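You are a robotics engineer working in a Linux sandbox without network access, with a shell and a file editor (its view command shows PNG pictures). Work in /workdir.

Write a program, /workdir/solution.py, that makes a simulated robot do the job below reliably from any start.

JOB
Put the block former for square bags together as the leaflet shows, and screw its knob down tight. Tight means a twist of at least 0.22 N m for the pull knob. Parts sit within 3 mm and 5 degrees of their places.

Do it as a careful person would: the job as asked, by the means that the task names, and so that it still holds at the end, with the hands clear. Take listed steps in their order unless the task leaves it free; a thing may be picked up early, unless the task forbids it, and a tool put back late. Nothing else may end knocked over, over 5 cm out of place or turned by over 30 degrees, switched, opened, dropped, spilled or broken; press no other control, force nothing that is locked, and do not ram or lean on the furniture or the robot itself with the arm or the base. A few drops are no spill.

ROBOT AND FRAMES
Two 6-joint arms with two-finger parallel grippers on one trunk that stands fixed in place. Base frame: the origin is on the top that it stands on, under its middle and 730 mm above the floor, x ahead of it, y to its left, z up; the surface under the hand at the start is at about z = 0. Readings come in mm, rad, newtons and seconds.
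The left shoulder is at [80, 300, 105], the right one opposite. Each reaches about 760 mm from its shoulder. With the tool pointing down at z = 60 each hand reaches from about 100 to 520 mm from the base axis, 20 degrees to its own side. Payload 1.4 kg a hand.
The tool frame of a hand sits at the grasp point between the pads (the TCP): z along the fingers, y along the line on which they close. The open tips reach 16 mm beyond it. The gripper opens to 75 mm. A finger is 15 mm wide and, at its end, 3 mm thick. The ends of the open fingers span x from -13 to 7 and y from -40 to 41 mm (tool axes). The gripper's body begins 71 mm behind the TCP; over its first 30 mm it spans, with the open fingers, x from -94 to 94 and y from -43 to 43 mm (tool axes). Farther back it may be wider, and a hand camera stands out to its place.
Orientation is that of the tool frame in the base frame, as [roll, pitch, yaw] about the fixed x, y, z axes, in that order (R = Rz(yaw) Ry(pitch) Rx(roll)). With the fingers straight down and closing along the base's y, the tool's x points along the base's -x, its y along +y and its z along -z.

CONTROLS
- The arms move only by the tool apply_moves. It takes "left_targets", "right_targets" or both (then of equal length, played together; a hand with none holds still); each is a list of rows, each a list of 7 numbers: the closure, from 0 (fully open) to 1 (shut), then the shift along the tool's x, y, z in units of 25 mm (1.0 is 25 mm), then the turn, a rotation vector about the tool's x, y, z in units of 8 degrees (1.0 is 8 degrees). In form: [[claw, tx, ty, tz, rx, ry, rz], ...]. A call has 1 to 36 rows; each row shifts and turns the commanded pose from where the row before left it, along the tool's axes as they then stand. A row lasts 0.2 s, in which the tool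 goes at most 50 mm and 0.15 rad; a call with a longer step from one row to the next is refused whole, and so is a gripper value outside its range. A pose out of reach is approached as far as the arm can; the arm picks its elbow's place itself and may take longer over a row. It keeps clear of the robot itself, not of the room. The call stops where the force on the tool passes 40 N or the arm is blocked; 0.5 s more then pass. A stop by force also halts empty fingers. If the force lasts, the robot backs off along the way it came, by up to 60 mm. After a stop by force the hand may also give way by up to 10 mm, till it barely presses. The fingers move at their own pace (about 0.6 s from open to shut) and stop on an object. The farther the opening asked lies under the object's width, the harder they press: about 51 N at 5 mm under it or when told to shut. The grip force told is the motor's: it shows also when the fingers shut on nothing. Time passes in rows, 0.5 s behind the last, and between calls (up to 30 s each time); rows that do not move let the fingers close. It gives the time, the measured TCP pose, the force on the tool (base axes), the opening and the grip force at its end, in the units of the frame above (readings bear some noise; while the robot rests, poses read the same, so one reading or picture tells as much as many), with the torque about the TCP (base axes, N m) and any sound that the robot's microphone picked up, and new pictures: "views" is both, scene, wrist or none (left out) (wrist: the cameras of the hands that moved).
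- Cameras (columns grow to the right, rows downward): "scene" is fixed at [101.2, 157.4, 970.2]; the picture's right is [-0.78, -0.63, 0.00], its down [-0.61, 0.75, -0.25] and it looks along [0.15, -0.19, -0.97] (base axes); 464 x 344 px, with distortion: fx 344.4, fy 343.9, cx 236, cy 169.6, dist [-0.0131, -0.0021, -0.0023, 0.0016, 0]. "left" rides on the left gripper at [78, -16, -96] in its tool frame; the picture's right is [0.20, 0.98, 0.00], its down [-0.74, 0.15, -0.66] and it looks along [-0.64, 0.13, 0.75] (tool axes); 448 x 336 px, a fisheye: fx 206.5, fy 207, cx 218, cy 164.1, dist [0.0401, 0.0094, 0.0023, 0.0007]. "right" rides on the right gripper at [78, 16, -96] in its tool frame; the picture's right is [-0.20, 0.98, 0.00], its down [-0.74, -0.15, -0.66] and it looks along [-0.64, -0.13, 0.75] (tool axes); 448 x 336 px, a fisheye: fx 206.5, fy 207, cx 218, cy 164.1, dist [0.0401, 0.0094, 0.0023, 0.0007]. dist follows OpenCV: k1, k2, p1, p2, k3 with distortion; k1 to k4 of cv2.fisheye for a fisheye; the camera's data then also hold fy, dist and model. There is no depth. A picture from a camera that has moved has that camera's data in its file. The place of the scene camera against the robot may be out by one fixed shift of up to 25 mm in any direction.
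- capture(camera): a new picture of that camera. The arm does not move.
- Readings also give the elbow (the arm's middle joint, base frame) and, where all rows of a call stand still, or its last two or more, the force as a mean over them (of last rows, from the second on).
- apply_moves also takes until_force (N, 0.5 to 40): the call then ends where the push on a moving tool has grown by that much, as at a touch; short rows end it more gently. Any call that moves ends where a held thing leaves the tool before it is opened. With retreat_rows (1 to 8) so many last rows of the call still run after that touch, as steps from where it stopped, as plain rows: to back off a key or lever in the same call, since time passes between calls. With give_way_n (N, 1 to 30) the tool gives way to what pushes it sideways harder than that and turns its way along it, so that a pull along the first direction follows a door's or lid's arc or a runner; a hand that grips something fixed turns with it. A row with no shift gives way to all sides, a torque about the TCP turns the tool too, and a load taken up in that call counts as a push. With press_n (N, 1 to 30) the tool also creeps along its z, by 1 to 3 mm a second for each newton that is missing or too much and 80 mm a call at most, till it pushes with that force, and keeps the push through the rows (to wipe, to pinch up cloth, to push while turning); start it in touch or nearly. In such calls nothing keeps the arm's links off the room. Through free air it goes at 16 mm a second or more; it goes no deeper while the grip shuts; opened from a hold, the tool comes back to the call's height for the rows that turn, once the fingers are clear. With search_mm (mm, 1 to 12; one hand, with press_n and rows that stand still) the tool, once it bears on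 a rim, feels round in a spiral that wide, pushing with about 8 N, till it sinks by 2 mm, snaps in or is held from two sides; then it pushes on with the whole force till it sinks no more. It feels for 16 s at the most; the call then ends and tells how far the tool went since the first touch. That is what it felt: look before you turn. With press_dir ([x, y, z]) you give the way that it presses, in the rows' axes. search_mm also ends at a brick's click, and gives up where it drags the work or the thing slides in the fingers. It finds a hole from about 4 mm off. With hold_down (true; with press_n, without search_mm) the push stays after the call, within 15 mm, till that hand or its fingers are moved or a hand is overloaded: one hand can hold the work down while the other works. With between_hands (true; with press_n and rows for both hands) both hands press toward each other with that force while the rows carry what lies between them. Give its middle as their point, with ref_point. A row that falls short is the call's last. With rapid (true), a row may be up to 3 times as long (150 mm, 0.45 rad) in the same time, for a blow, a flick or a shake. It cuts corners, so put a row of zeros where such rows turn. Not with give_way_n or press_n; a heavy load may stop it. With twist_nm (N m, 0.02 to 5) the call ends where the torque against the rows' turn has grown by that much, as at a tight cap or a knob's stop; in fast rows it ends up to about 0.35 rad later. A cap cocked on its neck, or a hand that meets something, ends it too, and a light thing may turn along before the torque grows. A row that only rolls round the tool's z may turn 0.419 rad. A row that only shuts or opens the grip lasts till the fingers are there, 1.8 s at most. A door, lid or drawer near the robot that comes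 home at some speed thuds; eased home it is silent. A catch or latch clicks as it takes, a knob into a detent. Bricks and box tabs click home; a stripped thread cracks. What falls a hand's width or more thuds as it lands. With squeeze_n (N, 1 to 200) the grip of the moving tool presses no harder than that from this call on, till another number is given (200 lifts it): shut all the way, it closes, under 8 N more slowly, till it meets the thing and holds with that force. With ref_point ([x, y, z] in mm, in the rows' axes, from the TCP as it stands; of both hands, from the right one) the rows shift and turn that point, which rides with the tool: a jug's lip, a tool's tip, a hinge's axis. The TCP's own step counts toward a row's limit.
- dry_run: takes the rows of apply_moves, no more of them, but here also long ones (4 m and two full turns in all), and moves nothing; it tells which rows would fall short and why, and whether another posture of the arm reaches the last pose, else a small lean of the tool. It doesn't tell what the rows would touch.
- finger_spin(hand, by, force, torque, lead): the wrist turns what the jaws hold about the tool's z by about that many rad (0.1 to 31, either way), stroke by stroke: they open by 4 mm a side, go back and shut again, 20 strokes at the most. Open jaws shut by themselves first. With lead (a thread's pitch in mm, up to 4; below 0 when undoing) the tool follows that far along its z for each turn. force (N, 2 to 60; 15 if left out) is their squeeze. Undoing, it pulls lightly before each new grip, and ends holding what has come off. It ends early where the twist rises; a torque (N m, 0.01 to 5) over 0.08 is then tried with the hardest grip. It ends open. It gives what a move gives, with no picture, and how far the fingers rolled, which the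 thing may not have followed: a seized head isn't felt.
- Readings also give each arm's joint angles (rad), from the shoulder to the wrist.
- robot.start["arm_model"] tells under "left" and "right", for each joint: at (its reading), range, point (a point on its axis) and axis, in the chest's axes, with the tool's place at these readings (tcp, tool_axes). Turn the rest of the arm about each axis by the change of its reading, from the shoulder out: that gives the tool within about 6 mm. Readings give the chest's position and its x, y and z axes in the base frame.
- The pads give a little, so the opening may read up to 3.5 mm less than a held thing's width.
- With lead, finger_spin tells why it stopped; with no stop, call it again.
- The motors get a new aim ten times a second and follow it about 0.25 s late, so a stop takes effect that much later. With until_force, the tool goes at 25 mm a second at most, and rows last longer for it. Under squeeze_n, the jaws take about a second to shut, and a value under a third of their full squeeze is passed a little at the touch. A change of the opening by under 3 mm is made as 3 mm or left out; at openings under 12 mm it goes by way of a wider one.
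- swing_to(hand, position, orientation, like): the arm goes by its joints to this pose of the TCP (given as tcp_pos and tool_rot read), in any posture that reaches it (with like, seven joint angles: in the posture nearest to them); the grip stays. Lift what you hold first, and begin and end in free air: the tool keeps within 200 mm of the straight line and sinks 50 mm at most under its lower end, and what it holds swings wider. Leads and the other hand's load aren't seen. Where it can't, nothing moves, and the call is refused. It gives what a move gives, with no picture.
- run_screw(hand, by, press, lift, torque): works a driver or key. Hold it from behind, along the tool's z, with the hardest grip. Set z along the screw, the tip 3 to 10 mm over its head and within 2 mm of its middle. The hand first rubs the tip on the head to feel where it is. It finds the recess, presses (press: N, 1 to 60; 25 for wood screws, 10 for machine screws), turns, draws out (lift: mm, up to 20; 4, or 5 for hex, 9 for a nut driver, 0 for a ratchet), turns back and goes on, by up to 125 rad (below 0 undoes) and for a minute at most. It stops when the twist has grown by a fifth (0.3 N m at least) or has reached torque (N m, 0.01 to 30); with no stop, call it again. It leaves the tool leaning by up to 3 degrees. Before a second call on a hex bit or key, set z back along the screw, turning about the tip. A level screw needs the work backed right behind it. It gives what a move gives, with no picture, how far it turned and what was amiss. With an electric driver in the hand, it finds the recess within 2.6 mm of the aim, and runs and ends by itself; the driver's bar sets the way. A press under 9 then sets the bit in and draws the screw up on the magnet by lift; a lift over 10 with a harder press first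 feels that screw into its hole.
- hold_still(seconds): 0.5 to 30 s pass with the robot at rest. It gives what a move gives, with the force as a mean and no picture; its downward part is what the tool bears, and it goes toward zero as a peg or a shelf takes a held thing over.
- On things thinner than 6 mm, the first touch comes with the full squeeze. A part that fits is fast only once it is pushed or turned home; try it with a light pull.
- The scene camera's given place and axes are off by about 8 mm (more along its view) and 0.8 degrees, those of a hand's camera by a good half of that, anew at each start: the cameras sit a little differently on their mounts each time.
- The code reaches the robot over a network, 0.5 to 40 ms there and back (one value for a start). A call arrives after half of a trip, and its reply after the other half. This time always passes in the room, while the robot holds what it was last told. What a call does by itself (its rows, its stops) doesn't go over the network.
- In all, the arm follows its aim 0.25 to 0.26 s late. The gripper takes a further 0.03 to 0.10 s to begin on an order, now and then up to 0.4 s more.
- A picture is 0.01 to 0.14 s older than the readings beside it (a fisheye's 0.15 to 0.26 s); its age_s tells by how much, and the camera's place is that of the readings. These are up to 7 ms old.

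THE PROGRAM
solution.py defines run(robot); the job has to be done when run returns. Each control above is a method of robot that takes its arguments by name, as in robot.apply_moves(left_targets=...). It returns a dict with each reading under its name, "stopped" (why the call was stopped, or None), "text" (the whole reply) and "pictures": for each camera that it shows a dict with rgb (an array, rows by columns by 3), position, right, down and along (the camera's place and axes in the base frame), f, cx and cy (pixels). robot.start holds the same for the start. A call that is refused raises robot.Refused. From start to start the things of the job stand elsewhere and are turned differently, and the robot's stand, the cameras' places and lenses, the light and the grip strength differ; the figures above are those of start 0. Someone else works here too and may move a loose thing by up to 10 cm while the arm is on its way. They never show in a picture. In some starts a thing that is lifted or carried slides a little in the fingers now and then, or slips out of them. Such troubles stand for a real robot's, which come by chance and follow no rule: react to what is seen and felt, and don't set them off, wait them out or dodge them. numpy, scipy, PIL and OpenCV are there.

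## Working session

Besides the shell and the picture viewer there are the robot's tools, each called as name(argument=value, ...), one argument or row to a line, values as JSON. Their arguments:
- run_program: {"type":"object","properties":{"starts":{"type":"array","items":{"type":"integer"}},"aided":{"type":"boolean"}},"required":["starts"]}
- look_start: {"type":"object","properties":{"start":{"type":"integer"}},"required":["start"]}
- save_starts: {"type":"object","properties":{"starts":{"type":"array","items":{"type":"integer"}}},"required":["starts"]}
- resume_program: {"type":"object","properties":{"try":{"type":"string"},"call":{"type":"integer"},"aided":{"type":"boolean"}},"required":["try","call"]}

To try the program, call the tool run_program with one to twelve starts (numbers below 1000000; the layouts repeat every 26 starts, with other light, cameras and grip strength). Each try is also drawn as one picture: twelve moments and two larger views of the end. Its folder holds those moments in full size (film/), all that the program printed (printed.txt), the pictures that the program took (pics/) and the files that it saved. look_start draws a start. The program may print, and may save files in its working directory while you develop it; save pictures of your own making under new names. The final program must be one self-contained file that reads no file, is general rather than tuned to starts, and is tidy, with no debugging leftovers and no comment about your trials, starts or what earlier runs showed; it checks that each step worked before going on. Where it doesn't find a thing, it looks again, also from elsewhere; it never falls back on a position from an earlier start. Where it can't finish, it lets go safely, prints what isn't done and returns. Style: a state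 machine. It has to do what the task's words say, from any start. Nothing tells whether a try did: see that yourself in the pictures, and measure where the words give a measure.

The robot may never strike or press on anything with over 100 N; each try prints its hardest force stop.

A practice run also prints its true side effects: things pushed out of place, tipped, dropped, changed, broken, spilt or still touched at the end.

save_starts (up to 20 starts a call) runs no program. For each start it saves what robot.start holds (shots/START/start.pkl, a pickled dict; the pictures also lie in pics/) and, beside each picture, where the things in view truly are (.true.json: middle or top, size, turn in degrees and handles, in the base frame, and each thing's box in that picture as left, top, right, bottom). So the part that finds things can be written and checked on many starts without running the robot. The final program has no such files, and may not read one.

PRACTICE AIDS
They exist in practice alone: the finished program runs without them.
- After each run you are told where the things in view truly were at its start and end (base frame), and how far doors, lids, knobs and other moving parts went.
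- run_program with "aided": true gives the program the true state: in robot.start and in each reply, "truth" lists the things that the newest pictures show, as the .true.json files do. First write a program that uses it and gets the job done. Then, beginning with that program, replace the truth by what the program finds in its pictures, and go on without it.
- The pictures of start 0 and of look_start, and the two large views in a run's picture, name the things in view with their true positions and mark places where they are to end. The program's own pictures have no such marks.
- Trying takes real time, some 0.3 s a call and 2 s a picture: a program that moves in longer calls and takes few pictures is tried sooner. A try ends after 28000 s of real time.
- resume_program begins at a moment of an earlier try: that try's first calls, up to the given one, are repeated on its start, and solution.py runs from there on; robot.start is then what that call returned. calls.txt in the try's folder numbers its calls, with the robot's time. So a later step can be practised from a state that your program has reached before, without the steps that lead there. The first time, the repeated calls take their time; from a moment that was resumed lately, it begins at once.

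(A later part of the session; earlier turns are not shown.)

```bash
cd /workdir && cat src/h_room.py src/i_planner.py
```

```text
# ----------------------------------------------------------------------------
# Keeping clear of things, and finding a way between them
# ----------------------------------------------------------------------------
MARGIN = 22.0
JOINT_TRAVEL = np.array([350, 400, 300, 170, 170, 110])
POST = [box((-50, -50, 0), (50, 50, 110)), box((-30, -30, 0), (30, 30, 1000))]
WALL = box((-3000, -10, -3000), (3000, 3000, 3000))


def leaflet_planes():
    planes = LEAFLET.planes[0].copy()
    planes[:, 3] -= 12 + 35 * np.abs(planes[:, 0])
    return np.vstack([planes, (0, 0, 1, -LEAFLET_RIDGE[2] - 12)])


class Room:
    """What one arm has to keep clear of: convex bodies, the table and, if asked, the other arm."""

    def __init__(self, scene, arm, parts=None, extra=(), with_other=True):
        self.scene, self.arm = scene, arm
        parts = [part for part in scene.parts if part.holder is not arm] if parts is None else parts
        bodies = [planes @ inverse(part.where()) for part in parts for planes in part.shape.boxes]
        bodies += [box(each.chain.base - (50, 50, 0), each.chain.base + (50, 50, 150)) for each in scene.rig.arms]
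        bodies += POST + [leaflet_planes() @ inverse(scene.leaflet), WALL @ inverse(scene.wall)] + list(extra)
        self.planes = np.array(bodies, np.float32).transpose(1, 0, 2).reshape(-1, 4)
        self.other = arm.other.balls(arm.other.joints[None], arm.other.opening) if with_other else None

    def gaps(self, centres, radii):
        """The distance of each ball from the nearest body."""
        flat = centres.reshape(-1, 3).astype(np.float32)
        gaps = (self.planes[:, :3] @ flat.T + self.planes[:, 3:]).reshape(6, -1, len(flat)).max(0).min(0)
        gaps = np.minimum(gaps, np.where(self.scene.clutter_at(flat), flat[:, 2] - CLUTTER_HEIGHT, np.inf))
        if self.other:
            gaps = np.minimum(gaps, (cdist(flat, self.other[0][0]) - self.other[1]).min(1) - 8)
        return gaps.reshape(centres.shape[:-1]) - radii

    def clearance(self, joints, opening, load=None):
        """For each set of joints: the gap to the nearest thing, and the height of the lowest point."""
        result = []
        for batch in np.array_split(joints, len(joints) // 300 + 1):
            centres, radii = self.arm.balls(batch, opening, load)
            heights = centres[..., 2] - radii
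            gaps = np.minimum(self.gaps(centres, radii).min(1), heights[:, radii > 14].min(1))
            result.append(np.stack([gaps, heights.min(1)], 1))
        return np.vstack(result)

    def viewpoints(self, target):
        """The joints at which the hand's camera has a free view of a point, and the camera's places."""
        arm, tools, eyes = self.arm, [], []
        for heading, lean, distance in itertools.product(range(-150, 181, 30), (5, 20, 35), (230, 300)):
            tool = aimed((0, 0, 0), heading * DEG, lean * DEG)
            eyes.append(target - distance * aimed((0, 0, 0), heading * DEG, (lean + 20) * DEG)[:3, 2])
            tools.append(pose(eyes[-1] - carry(tool, arm.mount()[:3, 3])) @ tool)
        joints, eyes = np.nan_to_num(arm.solve(np.array(tools))), np.array(eyes)
        in_sight = self.gaps(np.linspace(eyes, 0.35 * eyes + 0.65 * target, 8), 0).min(0) > 0
        free = (arm.chain.slack(joints) > 0.08) & (self.clearance(joints, arm.opening) > (MARGIN, 110)).all(1)
        return joints[free & in_sight], eyes[free & in_sight]

    def route(self, goal):
        """Postures that lead to the goal, over the parts' tops if that can be done."""
        arm = self.arm
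        nodes = [arm.joints, goal]
        for tool in arm.tool(arm.joints), arm.tool(goal):
            inward = (arm.chain.base - tool[:3, 3]) * (1, 1, 0) / length((arm.chain.base - tool[:3, 3])[:2])
            nodes += [arm.eased(pose(up * UP + back * inward) @ tool) for up in (40, 90, 150, 200) for back in (0, up / 2)]
        nodes += [arm.posture(bearing, radius, height, lean) for bearing in range(-80, 101, 20)
                  for radius, height, lean in ((200, 265, 30), (320, 265, 32), (200, 350, 45), (420, 270, 45))]
        nodes = np.array(nodes[:2] + [node for node in nodes[2:] if arm.chain.slack(node) > 0.03])
        for height, margin in ((STUD_TOP + 12, MARGIN), (50, MARGIN), (20, MARGIN / 2)):
            path = self.shortest_way(nodes, np.array([margin, height]))
            if path:
                return path
        raise Trouble(f'there is no free way for the {arm.side} arm')

    def shortest_way(self, nodes, wanted):
        """The wanted gap and height have to be kept, except close to the two ends, where less is there."""
        arm = self.arm
        ends = self.clearance(nodes[:2], arm.opening, arm.load) - (1.5, 4)
        spots = arm.chain.forward(nodes[:2])[:, :3, 3]

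        def free(joints):
            away = cdist(arm.chain.forward(joints)[:, :3, 3], spots)[..., None]
            needed = np.minimum(wanted, (ends + away * (0.15, 0.45)).min(1))
            return (self.clearance(joints, arm.opening, arm.load) >= needed).all(1)

        nodes = nodes[free(nodes)]
        costs, checked = cdist(nodes * JOINT_TRAVEL, nodes * JOINT_TRAVEL) + 30, set()
        while True:
            distances, previous = dijkstra(costs, indices=0, return_predecessors=True)
            if np.isinf(distances[1]):
                return None
            path = [1]
            while path[0]:
                path.insert(0, previous[path[0]])
            for edge in set(zip(path, path[1:])) - checked:
                if free(np.linspace(*nodes[list(edge)], int(costs[edge] / 14) + 2)).all():
                    checked.add(edge)
                else:
                    costs[edge] = costs[edge[::-1]] = np.inf
            if checked.issuperset(zip(path, path[1:])):
                return list(nodes[path[1:]])
# ----------------------------------------------------------------------------
# Choosing grasps, the place to build, and places to set a part down in between
# ----------------------------------------------------------------------------
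Grasp = collections.namedtuple('Grasp', 'tool width opening cost for_seat')
Move = collections.namedtuple('Move', 'part arm grasp seat spot')
RELAY_COST, BUILDING_GAP = 10.0, 42.0
LIFT, NEAR, HOVER = 15.0, 38.0, 75.0
FORMER = Shape([prism(rectangle(-HALF_LENGTH, HALF_LENGTH, -HALF_WIDTH, HALF_WIDTH), 0, STUD_TOP)])


def low_tips(lean, cant):
    """The height of the grasp point at which the open fingers' tips just clear the table."""
    return 2.0 + 16.4 * np.cos(lean * DEG) + 5.8 * abs(np.sin(lean * DEG)) + 33 * abs(np.sin(cant * DEG))


# A way to hold a part, in its own frame: where, the fingers' heading, lean and cant (degrees), the
# width between the pads, how awkward it is, and whether the part can be put into its seat so
Hold = collections.namedtuple('Hold', 'spot heading lean cant width cost for_seat', defaults=[False])


def steep_holds(spot, heading, width, leans):
    """Holds from the side, with the camera over or under the fingers; they also reach a part that lies."""
    return [Hold(spot, heading + 180 * (side < 0), side * lean, 0, width, 3 + lean / 15)
            for lean in leans for side in (1, -1)]


def block_holds(kind):
    shape, holds = SHAPES[kind], []
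    faces = {'core': [(0, 0, -14)], 'filler': [(0, -2, -11), (180, 2, 4)], 'gusset': [(0, 2.5, -8), (180, 5, 8)]}[kind]
    for heading, x, shallow in faces:
        holds += [Hold((x, 0, 87), heading, lean, 0, 2 * HALF_WIDTH, abs(lean - 27) / 15, 20 < lean < 50)
                  for lean in (-15, 0, 12, 24, 29, 35, 45)]
        holds += steep_holds((shallow, 0, 87), heading, 2 * HALF_WIDTH, (55, 64, 72))
        holds += steep_holds((shallow, 0, 50), heading, 2 * HALF_WIDTH, (70, 90))
        y = (-21 if kind == 'gusset' else 0) * np.sign(90 - heading)
        holds += steep_holds((0, y, 84), 90 - heading, shape.high[0] - shape.low[0], (35, 45, 55, 64, 72))
        holds += steep_holds((0, y, 50), 90 - heading, shape.high[0] - shape.low[0], (70, 90))
    return holds


def holds_for(kind):
    if kind == 'sole':
        return [Hold((0, 0, 80), heading, lean, 0, 12.0, abs(lean - 20) / 20, True) for heading in (0, 90)
                for lean in (-15, 0, 12, 25, 37, 50)] + steep_holds((0, -8, 75), 90, 12.0, (62, 70, 100))
    if kind == 'cover':
        return [Hold((x, 0, low_tips(lean, cant)), 0, lean, cant, 2 * HALF_WIDTH,
                     abs(lean - 18) / 12 + abs(x) / 20 + abs(cant), lean > 5 and x == cant == 0)
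                for lean, x, cant in itertools.product((-15, 0, 10, 16, 22, 29, 36), (0, -40, 40), (0, -6, 6))]
    if kind == 'knob':
        return [Hold((0, 0, 25), 15, lean, 0, 37.0, abs(lean - 18) / 12, 10 < lean < 35)
                for lean in (-20, 0, 14, 22, 30, 38)] + steep_holds((-4.8, -1.3, 27), 15, 37.0, (35, 48, 75, 90))
    return block_holds(kind)


@functools.lru_cache(maxsize=None)
def grasps_for(kind):
    """Each hold with wide and with narrow jaws; those that the part's symmetry repeats are left out."""
    return [Grasp(aimed(hold.spot, hold.heading * DEG, hold.lean * DEG) @ turn(x=hold.cant * DEG), hold.width,
                  min(hold.width + spare, FULL_OPENING), hold.cost + extra, hold.for_seat)
            for hold in holds_for(kind) for spare, extra in ((26, 0), (13, 3))]


def grasp_costs(room, kind, frames, grasps, rise=LIFT):
    """How awkward it is to hold a part (inf: it cannot be done): by pose, turn of symmetry and grasp."""
    arm = room.arm
    frames = np.reshape(frames, (-1, 1, 4, 4)) @ alike(kind)
    tools = frames[:, :, None] @ np.array([grasp.tool for grasp in grasps])
    openings, downward = np.array([grasp.opening for grasp in grasps]), tools[..., 2, 2] < -0.2
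    slack, gaps = np.zeros(downward.shape), np.zeros(downward.shape)
    slack[downward] = np.minimum(arm.slack(tools[downward]), arm.slack(shift(z=rise) @ tools[downward]))
    for opening in set(openings):
        able = (slack > 0.04) & (openings == opening)
        if able.any():
            visited = [shift(z=rise) @ tools[able]] + [tools[able] @ shift(z=-back) for back in (0, NEAR, HOVER)]
            gap, lowest = room.clearance(np.nan_to_num(arm.solve(np.concatenate(visited))), opening).T
            gaps[able] = (gap * (lowest > 0)).reshape(len(visited), -1).min(0)
    awkward = 25 * np.maximum(0.2 - slack, 0) + 0.5 * np.maximum(12 - gaps, 0)
    return np.where(gaps > 2.5, [grasp.cost for grasp in grasps] + awkward, np.inf)


class Planner:
    def __init__(self, scene):
        self.scene, self.arms = scene, scene.rig.arms
        self.site, self.shunned = None, collections.Counter()

    def shun(self, move, cost):
        self.shunned[move.part, move.arm, move.grasp.tool.tobytes()] += cost

    def rooms(self, without=None, empty=False, built=False):
        """The room of each arm, with or without the loose parts and the finished former."""
        parts = [part for part in self.scene.parts if part is not without and not part.holder and not empty]
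        extra = [FORMER.boxes[0] @ inverse(self.site)] if built else []
        return [Room(self.scene, arm, parts, extra, with_other=False) for arm in self.arms]

    def pick_costs(self, part, rooms=None):
        """The cost of taking a part where it stands: by arm and grasp."""
        grasps = grasps_for(part.kind)
        return np.array([grasp_costs(room, part.kind, part.frame, grasps)[0].min(0)
                         + [self.shunned[part, room.arm, grasp.tool.tobytes()] for grasp in grasps]
                         for room in rooms or self.rooms(part)])

    @staticmethod
    def seat_costs(name, sites, rooms):
        """The cost of bringing a part into its seat: by site, arm and grasp."""
        seat, sites = SEATS[name], np.reshape(sites, (-1, 4, 4))
        grasps = grasps_for(seat.kind)
        usable = np.array([index for index, grasp in enumerate(grasps) if grasp.for_seat][::2])
        costs = np.full((len(sites), 2, len(grasps)), np.inf)
        for side, room in enumerate(rooms):
            found = grasp_costs(room, seat.kind, sites @ seat.place, [grasps[index] for index in usable], seat.slide + 12)
            costs[:, side, usable] = costs[:, side, usable + 1] = found.min(1)
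        return costs

    @staticmethod
    def pairing(picks, seats):
        """The ways to share out parts among seats, and the cost of each way by site."""
        ways = list(itertools.permutations(range(len(picks)), len(seats)))
        totals = [sum(np.minimum((picks[index] + seat).min((1, 2)), seat.min((1, 2)) + RELAY_COST)
                      for index, seat in zip(way, seats)) for way in ways]
        return ways, np.array(totals)

    @staticmethod
    def site_gaps(sites, part):
        """How far a part stays from the former at each site."""
        outline = carry(part.frame, part.shape.points[::6])
        return np.array([footprint_gap(FORMER, site, outline).min() for site in sites])

    def choose_site(self):
        """Where to build: both hands can work there, and few parts have to be set down on the way."""
        sites = np.array([upright(x, y, yaw * DEG) for x in range(150, 380, 25) for y in range(-100, 101, 25)
                          for yaw in range(45, 136, 15)
                          if all(230 < length((x, y, 0) - arm.chain.base) < 430 for arm in self.arms)])
        rooms = self.rooms(empty=True)
        outlines = FORMER.skeleton @ sites[:, :3, :3].transpose(0, 2, 1) + sites[:, None, :3, 3]
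        gaps = rooms[0].gaps(outlines + 50 * UP, 0).min(1)
        sites, totals = sites[gaps > 45], 0.1 * np.maximum(110 - gaps[gaps > 45], 0)
        for kind in SHAPES:
            parts = self.scene.loose(kind)
            seats = [self.seat_costs(name, sites, rooms) for name in self.scene.free_seats(kind)]
            picks = [self.pick_costs(part, rooms) for part in parts]
            totals += self.pairing(picks, seats[:len(parts)])[1].min(0) if parts else seats[0].min((1, 2))
            for part in parts if kind != 'sole' else ():
                gaps = self.site_gaps(sites, part)
                totals += RELAY_COST * (gaps < BUILDING_GAP + 6) + 0.05 * np.maximum(80 - gaps, 0)
        if not np.isfinite(totals).any():
            raise Trouble('there is no room to build the former')
        self.site = sites[totals.argmin()]

    def in_the_way(self):
        """Loose parts that stand too near the site, or that the finished former would shut in."""
        rooms = self.rooms(empty=True, built=True)
        gaps = [(part, self.site_gaps([self.site], part)[0]) for part in self.scene.loose() if part.kind != 'sole']
        return [part for part, gap in gaps
                if gap < BUILDING_GAP or gap < 160 and np.isinf(self.pick_costs(part, rooms).min())]

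    def free_spots(self, part, room, way=0):
        """Poses on the bare table, away from the site and from other things; way 0 is standing."""
        poses, spacing = resting_poses(part.kind, 30)[way], 70 if way else 40
        spots = np.array([(x, y, 0.0) for x in range(110, 520, spacing) for y in range(-460, 461, spacing)])
        size = np.linalg.norm(carry(poses[0], part.shape.skeleton)[:, :2], axis=1).max()
        gaps = np.minimum(room.gaps(spots + 8 * UP, size), footprint_gap(FORMER, self.site, spots) - size - BUILDING_GAP + 15)
        around = spots[:, None] + np.array(at_height(circle(size + 10, 8), 0))
        spots = spots[(gaps > 28) & ~self.scene.clutter_at(around).any(1)]
        return np.array([pose(spot) @ each for spot in spots for each in poses]).reshape(-1, 4, 4)

    def costs_at(self, part, frames, rooms, costs):
        """The best (arm, grasp) choices, and what each costs in all if it also holds the part in each pose."""
        grasps = grasps_for(part.kind)
        choices = [(side, index) for side in (0, 1) for index in np.argsort(costs[side])[:8] if np.isfinite(costs[side, index])]
        return choices, np.array([grasp_costs(rooms[side], part.kind, frames, [grasps[index]]).min((1, 2))
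                                  + costs[side, index] for side, index in choices])

    def relay(self, part, picks, onward, way=0):
        """A move to a free spot from which the part can be taken onward, or at least toward the middle."""
        rooms = self.rooms(part, built=True)
        frames = self.free_spots(part, rooms[0], way)
        if not (len(frames) and np.isfinite(picks).any() and np.isfinite(onward).any()):
            return None
        (choices, first), (_, second) = [self.costs_at(part, frames, rooms, costs) for costs in (picks, onward)]
        travel = cdist(frames[:, :2, 3], [part.frame[:2, 3], self.site[:2, 3]]) @ (1 / 300, 1 / 100)
        totals = first + np.minimum(second.min(0), onward.min() + 3 * RELAY_COST) + travel
        choice, spot = np.unravel_index(totals.argmin(), totals.shape)
        side, index = choices[choice]
        move = Move(part, self.arms[side], grasps_for(part.kind)[index], None, frames[spot])
        return move if np.isfinite(totals.min()) else None

    def stand_up(self, part, picks, seats):
        """A move that stands a part up; a fallen one may first have to be laid down more handily."""
        if is_standing(part.kind, part.frame):
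            return self.relay(part, picks, seats)
        rooms, grasps = self.rooms(part, built=True), grasps_for(part.kind)
        standing = self.free_spots(part, rooms[0])[::7]
        raising = np.array([grasp_costs(room, part.kind, standing, grasps).min((0, 1), initial=np.inf) for room in rooms])
        way = min(range(1, len(UNDERSIDES[part.kind])), default=0,
                  key=lambda way: (alike(part.kind)[:, :3, :3] @ UNDERSIDES[part.kind][way] @ part.frame[2, :3]).min())
        lying = self.free_spots(part, rooms[0], way)[::5]
        taking = np.array([grasp_costs(room, part.kind, lying, grasps).min((0, 1), initial=np.inf) for room in rooms])
        direct = (picks + raising).min() < (taking + raising).min() + 1.5 * RELAY_COST
        return ((not direct and self.relay(part, picks, taking + raising, way))
                or self.relay(part, np.where(np.isfinite(raising), picks, np.inf), seats))

    def put_away(self, part, arm, grasp):
        """A move that sets a held part down on a free spot nearby, standing if that can be done."""
        room = self.rooms(built=True)[self.arms.index(arm)]
        grasp = grasp._replace(tool=inverse(part.frame))
        for way in range(len(UNDERSIDES[part.kind])):
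            frames = self.free_spots(part, room, way)
            costs = grasp_costs(room, part.kind, frames, [grasp]).min((1, 2))
            if np.isfinite(costs).any():
                travel = cdist(frames[:, :2, 3], [part.middle()[:2], self.site[:2, 3]]).sum(1) / 100
                return Move(part, arm, grasp, None, frames[(costs + travel).argmin()])
        raise Trouble(f'there is no place to set the {part.kind} down')

    def refit(self, name):
        """A move that takes a seated part and puts it home again."""
        part = self.scene.seated[name]
        rooms = self.rooms(part)
        costs = self.pick_costs(part, rooms) + self.seat_costs(name, self.site, rooms)[0]
        side, index = np.unravel_index(costs.argmin(), costs.shape)
        return Move(part, self.arms[side], grasps_for(part.kind)[index], name, None) if np.isfinite(costs.min()) else None

    def move_aside(self, part):
        seats = [self.seat_costs(name, self.site, self.rooms(empty=True))[0] for name in self.scene.free_seats(part.kind)]
        return self.stand_up(part, self.pick_costs(part), np.min(seats, 0)) if seats else None

    def next_move(self, kind):
        """The best move toward seating a part of this kind."""
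        for part in self.in_the_way():
            move = self.move_aside(part)
            if move:
                return move
        parts, names = self.scene.loose(kind), self.scene.free_seats(kind)
        picks = [self.pick_costs(part) for part in parts]
        seats = [self.seat_costs(name, self.site, self.rooms(parts[0] if kind == 'sole' else None)) for name in names]
        ways, totals = self.pairing(picks, seats[:len(parts)])
        pairs = [(picks[index] + seat[0], parts[index], picks[index], seat[0], name)
                 for index, seat, name in zip(ways[totals.argmin()], seats, names)]
        for costs, part, pick, seat, name in sorted(pairs, key=lambda pair: pair[0].min()):
            if costs.min() < seat.min() + 1.5 * RELAY_COST:
                side, index = np.unravel_index(costs.argmin(), costs.shape)
                return Move(part, self.arms[side], grasps_for(kind)[index], name, None)
            move = self.stand_up(part, pick, seat)
            if move:
                return move
        for neighbour in sorted(self.scene.loose(), key=lambda other: length(other.middle() - parts[0].middle()))[1:3]:
            move = length(neighbour.middle() - parts[0].middle()) < 170 and self.move_aside(neighbour)
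            if move:
                return move
        raise Trouble(f'the {kind} cannot be taken')
```

run_program(
  starts=[32,35,38,41],
  aided=true,
)

```text
start 32: the program ran to its end; ended at 1343 s after 755 calls; force stops 0; side effects: none; picture: runs/024_start32/film.png
truly, at the start (base frame, mm): former sole middle [276.0, 100.0, 63.0], turned -83.0 degrees; core block middle [219.0, 271.0, 50.0], turned 22.0 degrees; filler block middle [478.0, 319.0, 50.0], turned -157.0 degrees; gusset block middle [380.0, 10.0, 50.0], turned 9.0 degrees; filler block middle [291.0, -207.0, 50.0], turned -86.0 degrees; gusset block middle [361.0, -324.0, 50.0], turned -7.0 degrees; cover plate middle [180.0, -85.0, 6.0], turned -131.0 degrees; pull knob middle [204.0, 92.0, 18.0], turned -8.0 degrees; banded white bag stack middle [660.0, 510.0, 19.0], turned 2.0 degrees; leaflet middle [653.0, -20.0, 133.0], turned -89.0 degrees
truly, at the end (base frame, mm): former sole middle [176.0, -88.0, 63.0], turned -146.0 degrees; core block middle [176.0, -88.0, 56.0], turned -146.0 degrees; filler block middle [205.0, -68.0, 56.0], turned 34.0 degrees; gusset block middle [222.0, -57.0, 56.0], turned 34.0 degrees; cover plate middle [176.0, -88.0, 112.0], turned -145.0 degrees; pull knob middle [176.0, -88.0, 135.0], turned -138.0 degrees

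start 35: the program ran to its end; ended at 1599 s after 917 calls; force stops 0; side effects: none; picture: runs/024_start35/film.png
truly, at the start (base frame, mm): former sole middle [225.0, -62.0, 63.0], turned -135.0 degrees; core block middle [484.0, -51.0, 50.0], turned 151.0 degrees; filler block middle [467.0, 209.0, 50.0], turned 36.0 degrees; gusset block middle [170.0, -210.0, 50.0], turned 179.0 degrees; filler block middle [276.0, -182.0, 50.0], turned -83.0 degrees; gusset block middle [321.0, -369.0, 50.0], turned 93.0 degrees; cover plate middle [391.0, -184.0, 6.0], turned -55.0 degrees; pull knob middle [381.0, 38.0, 18.0], turned 141.0 degrees; leaflet middle [652.0, -202.0, 133.0], turned -95.0 degrees; banded white bag stack middle [660.0, 410.0, 19.0], turned 2.0 degrees
truly, at the end (base frame, mm): former sole middle [200.0, -24.0, 63.0], turned -94.0 degrees; core block middle [200.0, -23.0, 56.0], turned 86.0 degrees; filler block middle [202.0, 12.0, 56.0], turned 86.0 degrees; gusset block middle [196.0, -79.0, 56.0], turned -95.0 degrees; filler block middle [198.0, -58.0, 56.0], turned -94.0 degrees; gusset block middle [204.0, 34.0, 56.0], turned 85.0 degrees; cover plate middle [201.0, -23.0, 112.0], turned 85.0 degrees; pull knob middle [200.0, -24.0, 135.0], turned -84.0 degrees

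start 38: the program ran to its end; ended at 996 s after 529 calls; force stops 0; side effects: none; picture: runs/024_start38/film.png
truly, at the start (base frame, mm): former sole middle [332.0, 498.0, 63.0], turned 119.0 degrees; core block middle [338.0, 153.0, 50.0], turned 17.0 degrees; filler block middle [538.0, 319.0, 50.0], turned 16.0 degrees; gusset block middle [373.0, 239.0, 50.0], turned -52.0 degrees; filler block middle [254.0, 48.0, 50.0], turned -129.0 degrees; gusset block middle [428.0, 116.0, 50.0], turned -172.0 degrees; cover plate middle [232.0, 304.0, 6.0], turned 110.0 degrees; pull knob middle [421.0, 307.0, 18.0], turned 83.0 degrees; leaflet middle [609.0, 39.0, 133.0], turned -131.0 degrees
truly, at the end (base frame, mm): former sole middle [199.0, -105.0, 63.0], turned -70.0 degrees; core block middle [199.0, -106.0, 56.0], turned -70.0 degrees; filler block middle [211.0, -140.0, 56.0], turned -71.0 degrees; gusset block middle [218.0, -161.0, 56.0], turned -71.0 degrees; filler block middle [187.0, -73.0, 56.0], turned 110.0 degrees; gusset block middle [179.0, -53.0, 56.0], turned 110.0 degrees; cover plate middle [199.0, -106.0, 112.0], turned -70.0 degrees; pull knob middle [199.0, -105.0, 135.0], turned -5.0 degrees

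start 41: the program ran to its end; ended at 986 s after 513 calls; force stops 0; side effects: none; picture: runs/024_start41/film.png
truly, at the start (base frame, mm): former sole middle [393.0, 11.0, 63.0], turned -53.0 degrees; core block middle [220.0, 221.0, 50.0], turned -160.0 degrees; filler block middle [362.0, 155.0, 50.0], turned 90.0 degrees; gusset block middle [283.0, 72.0, 50.0], turned 6.0 degrees; filler block middle [259.0, -192.0, 50.0], turned 166.0 degrees; gusset block middle [220.0, -56.0, 50.0], turned 16.0 degrees; cover plate middle [399.0, -174.0, 6.0], turned 81.0 degrees; pull knob middle [327.0, 227.0, 18.0], turned 77.0 degrees; leaflet middle [594.0, 53.0, 133.0], turned -87.0 degrees; banded white bag stack middle [610.0, 560.0, 19.0], turned 2.0 degrees
truly, at the end (base frame, mm): former sole middle [162.0, 74.0, 63.0], turned -82.0 degrees; core block middle [162.0, 74.0, 56.0], turned 98.0 degrees; filler block middle [157.0, 110.0, 56.0], turned 99.0 degrees; gusset block middle [170.0, 18.0, 56.0], turned -83.0 degrees; filler block middle [167.0, 39.0, 56.0], turned -82.0 degrees; gusset block middle [153.0, 131.0, 56.0], turned 98.0 degrees; cover plate middle [163.0, 74.0, 112.0], turned 98.0 degrees; pull knob middle [162.0, 74.0, 135.0], turned -61.0 degrees
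```

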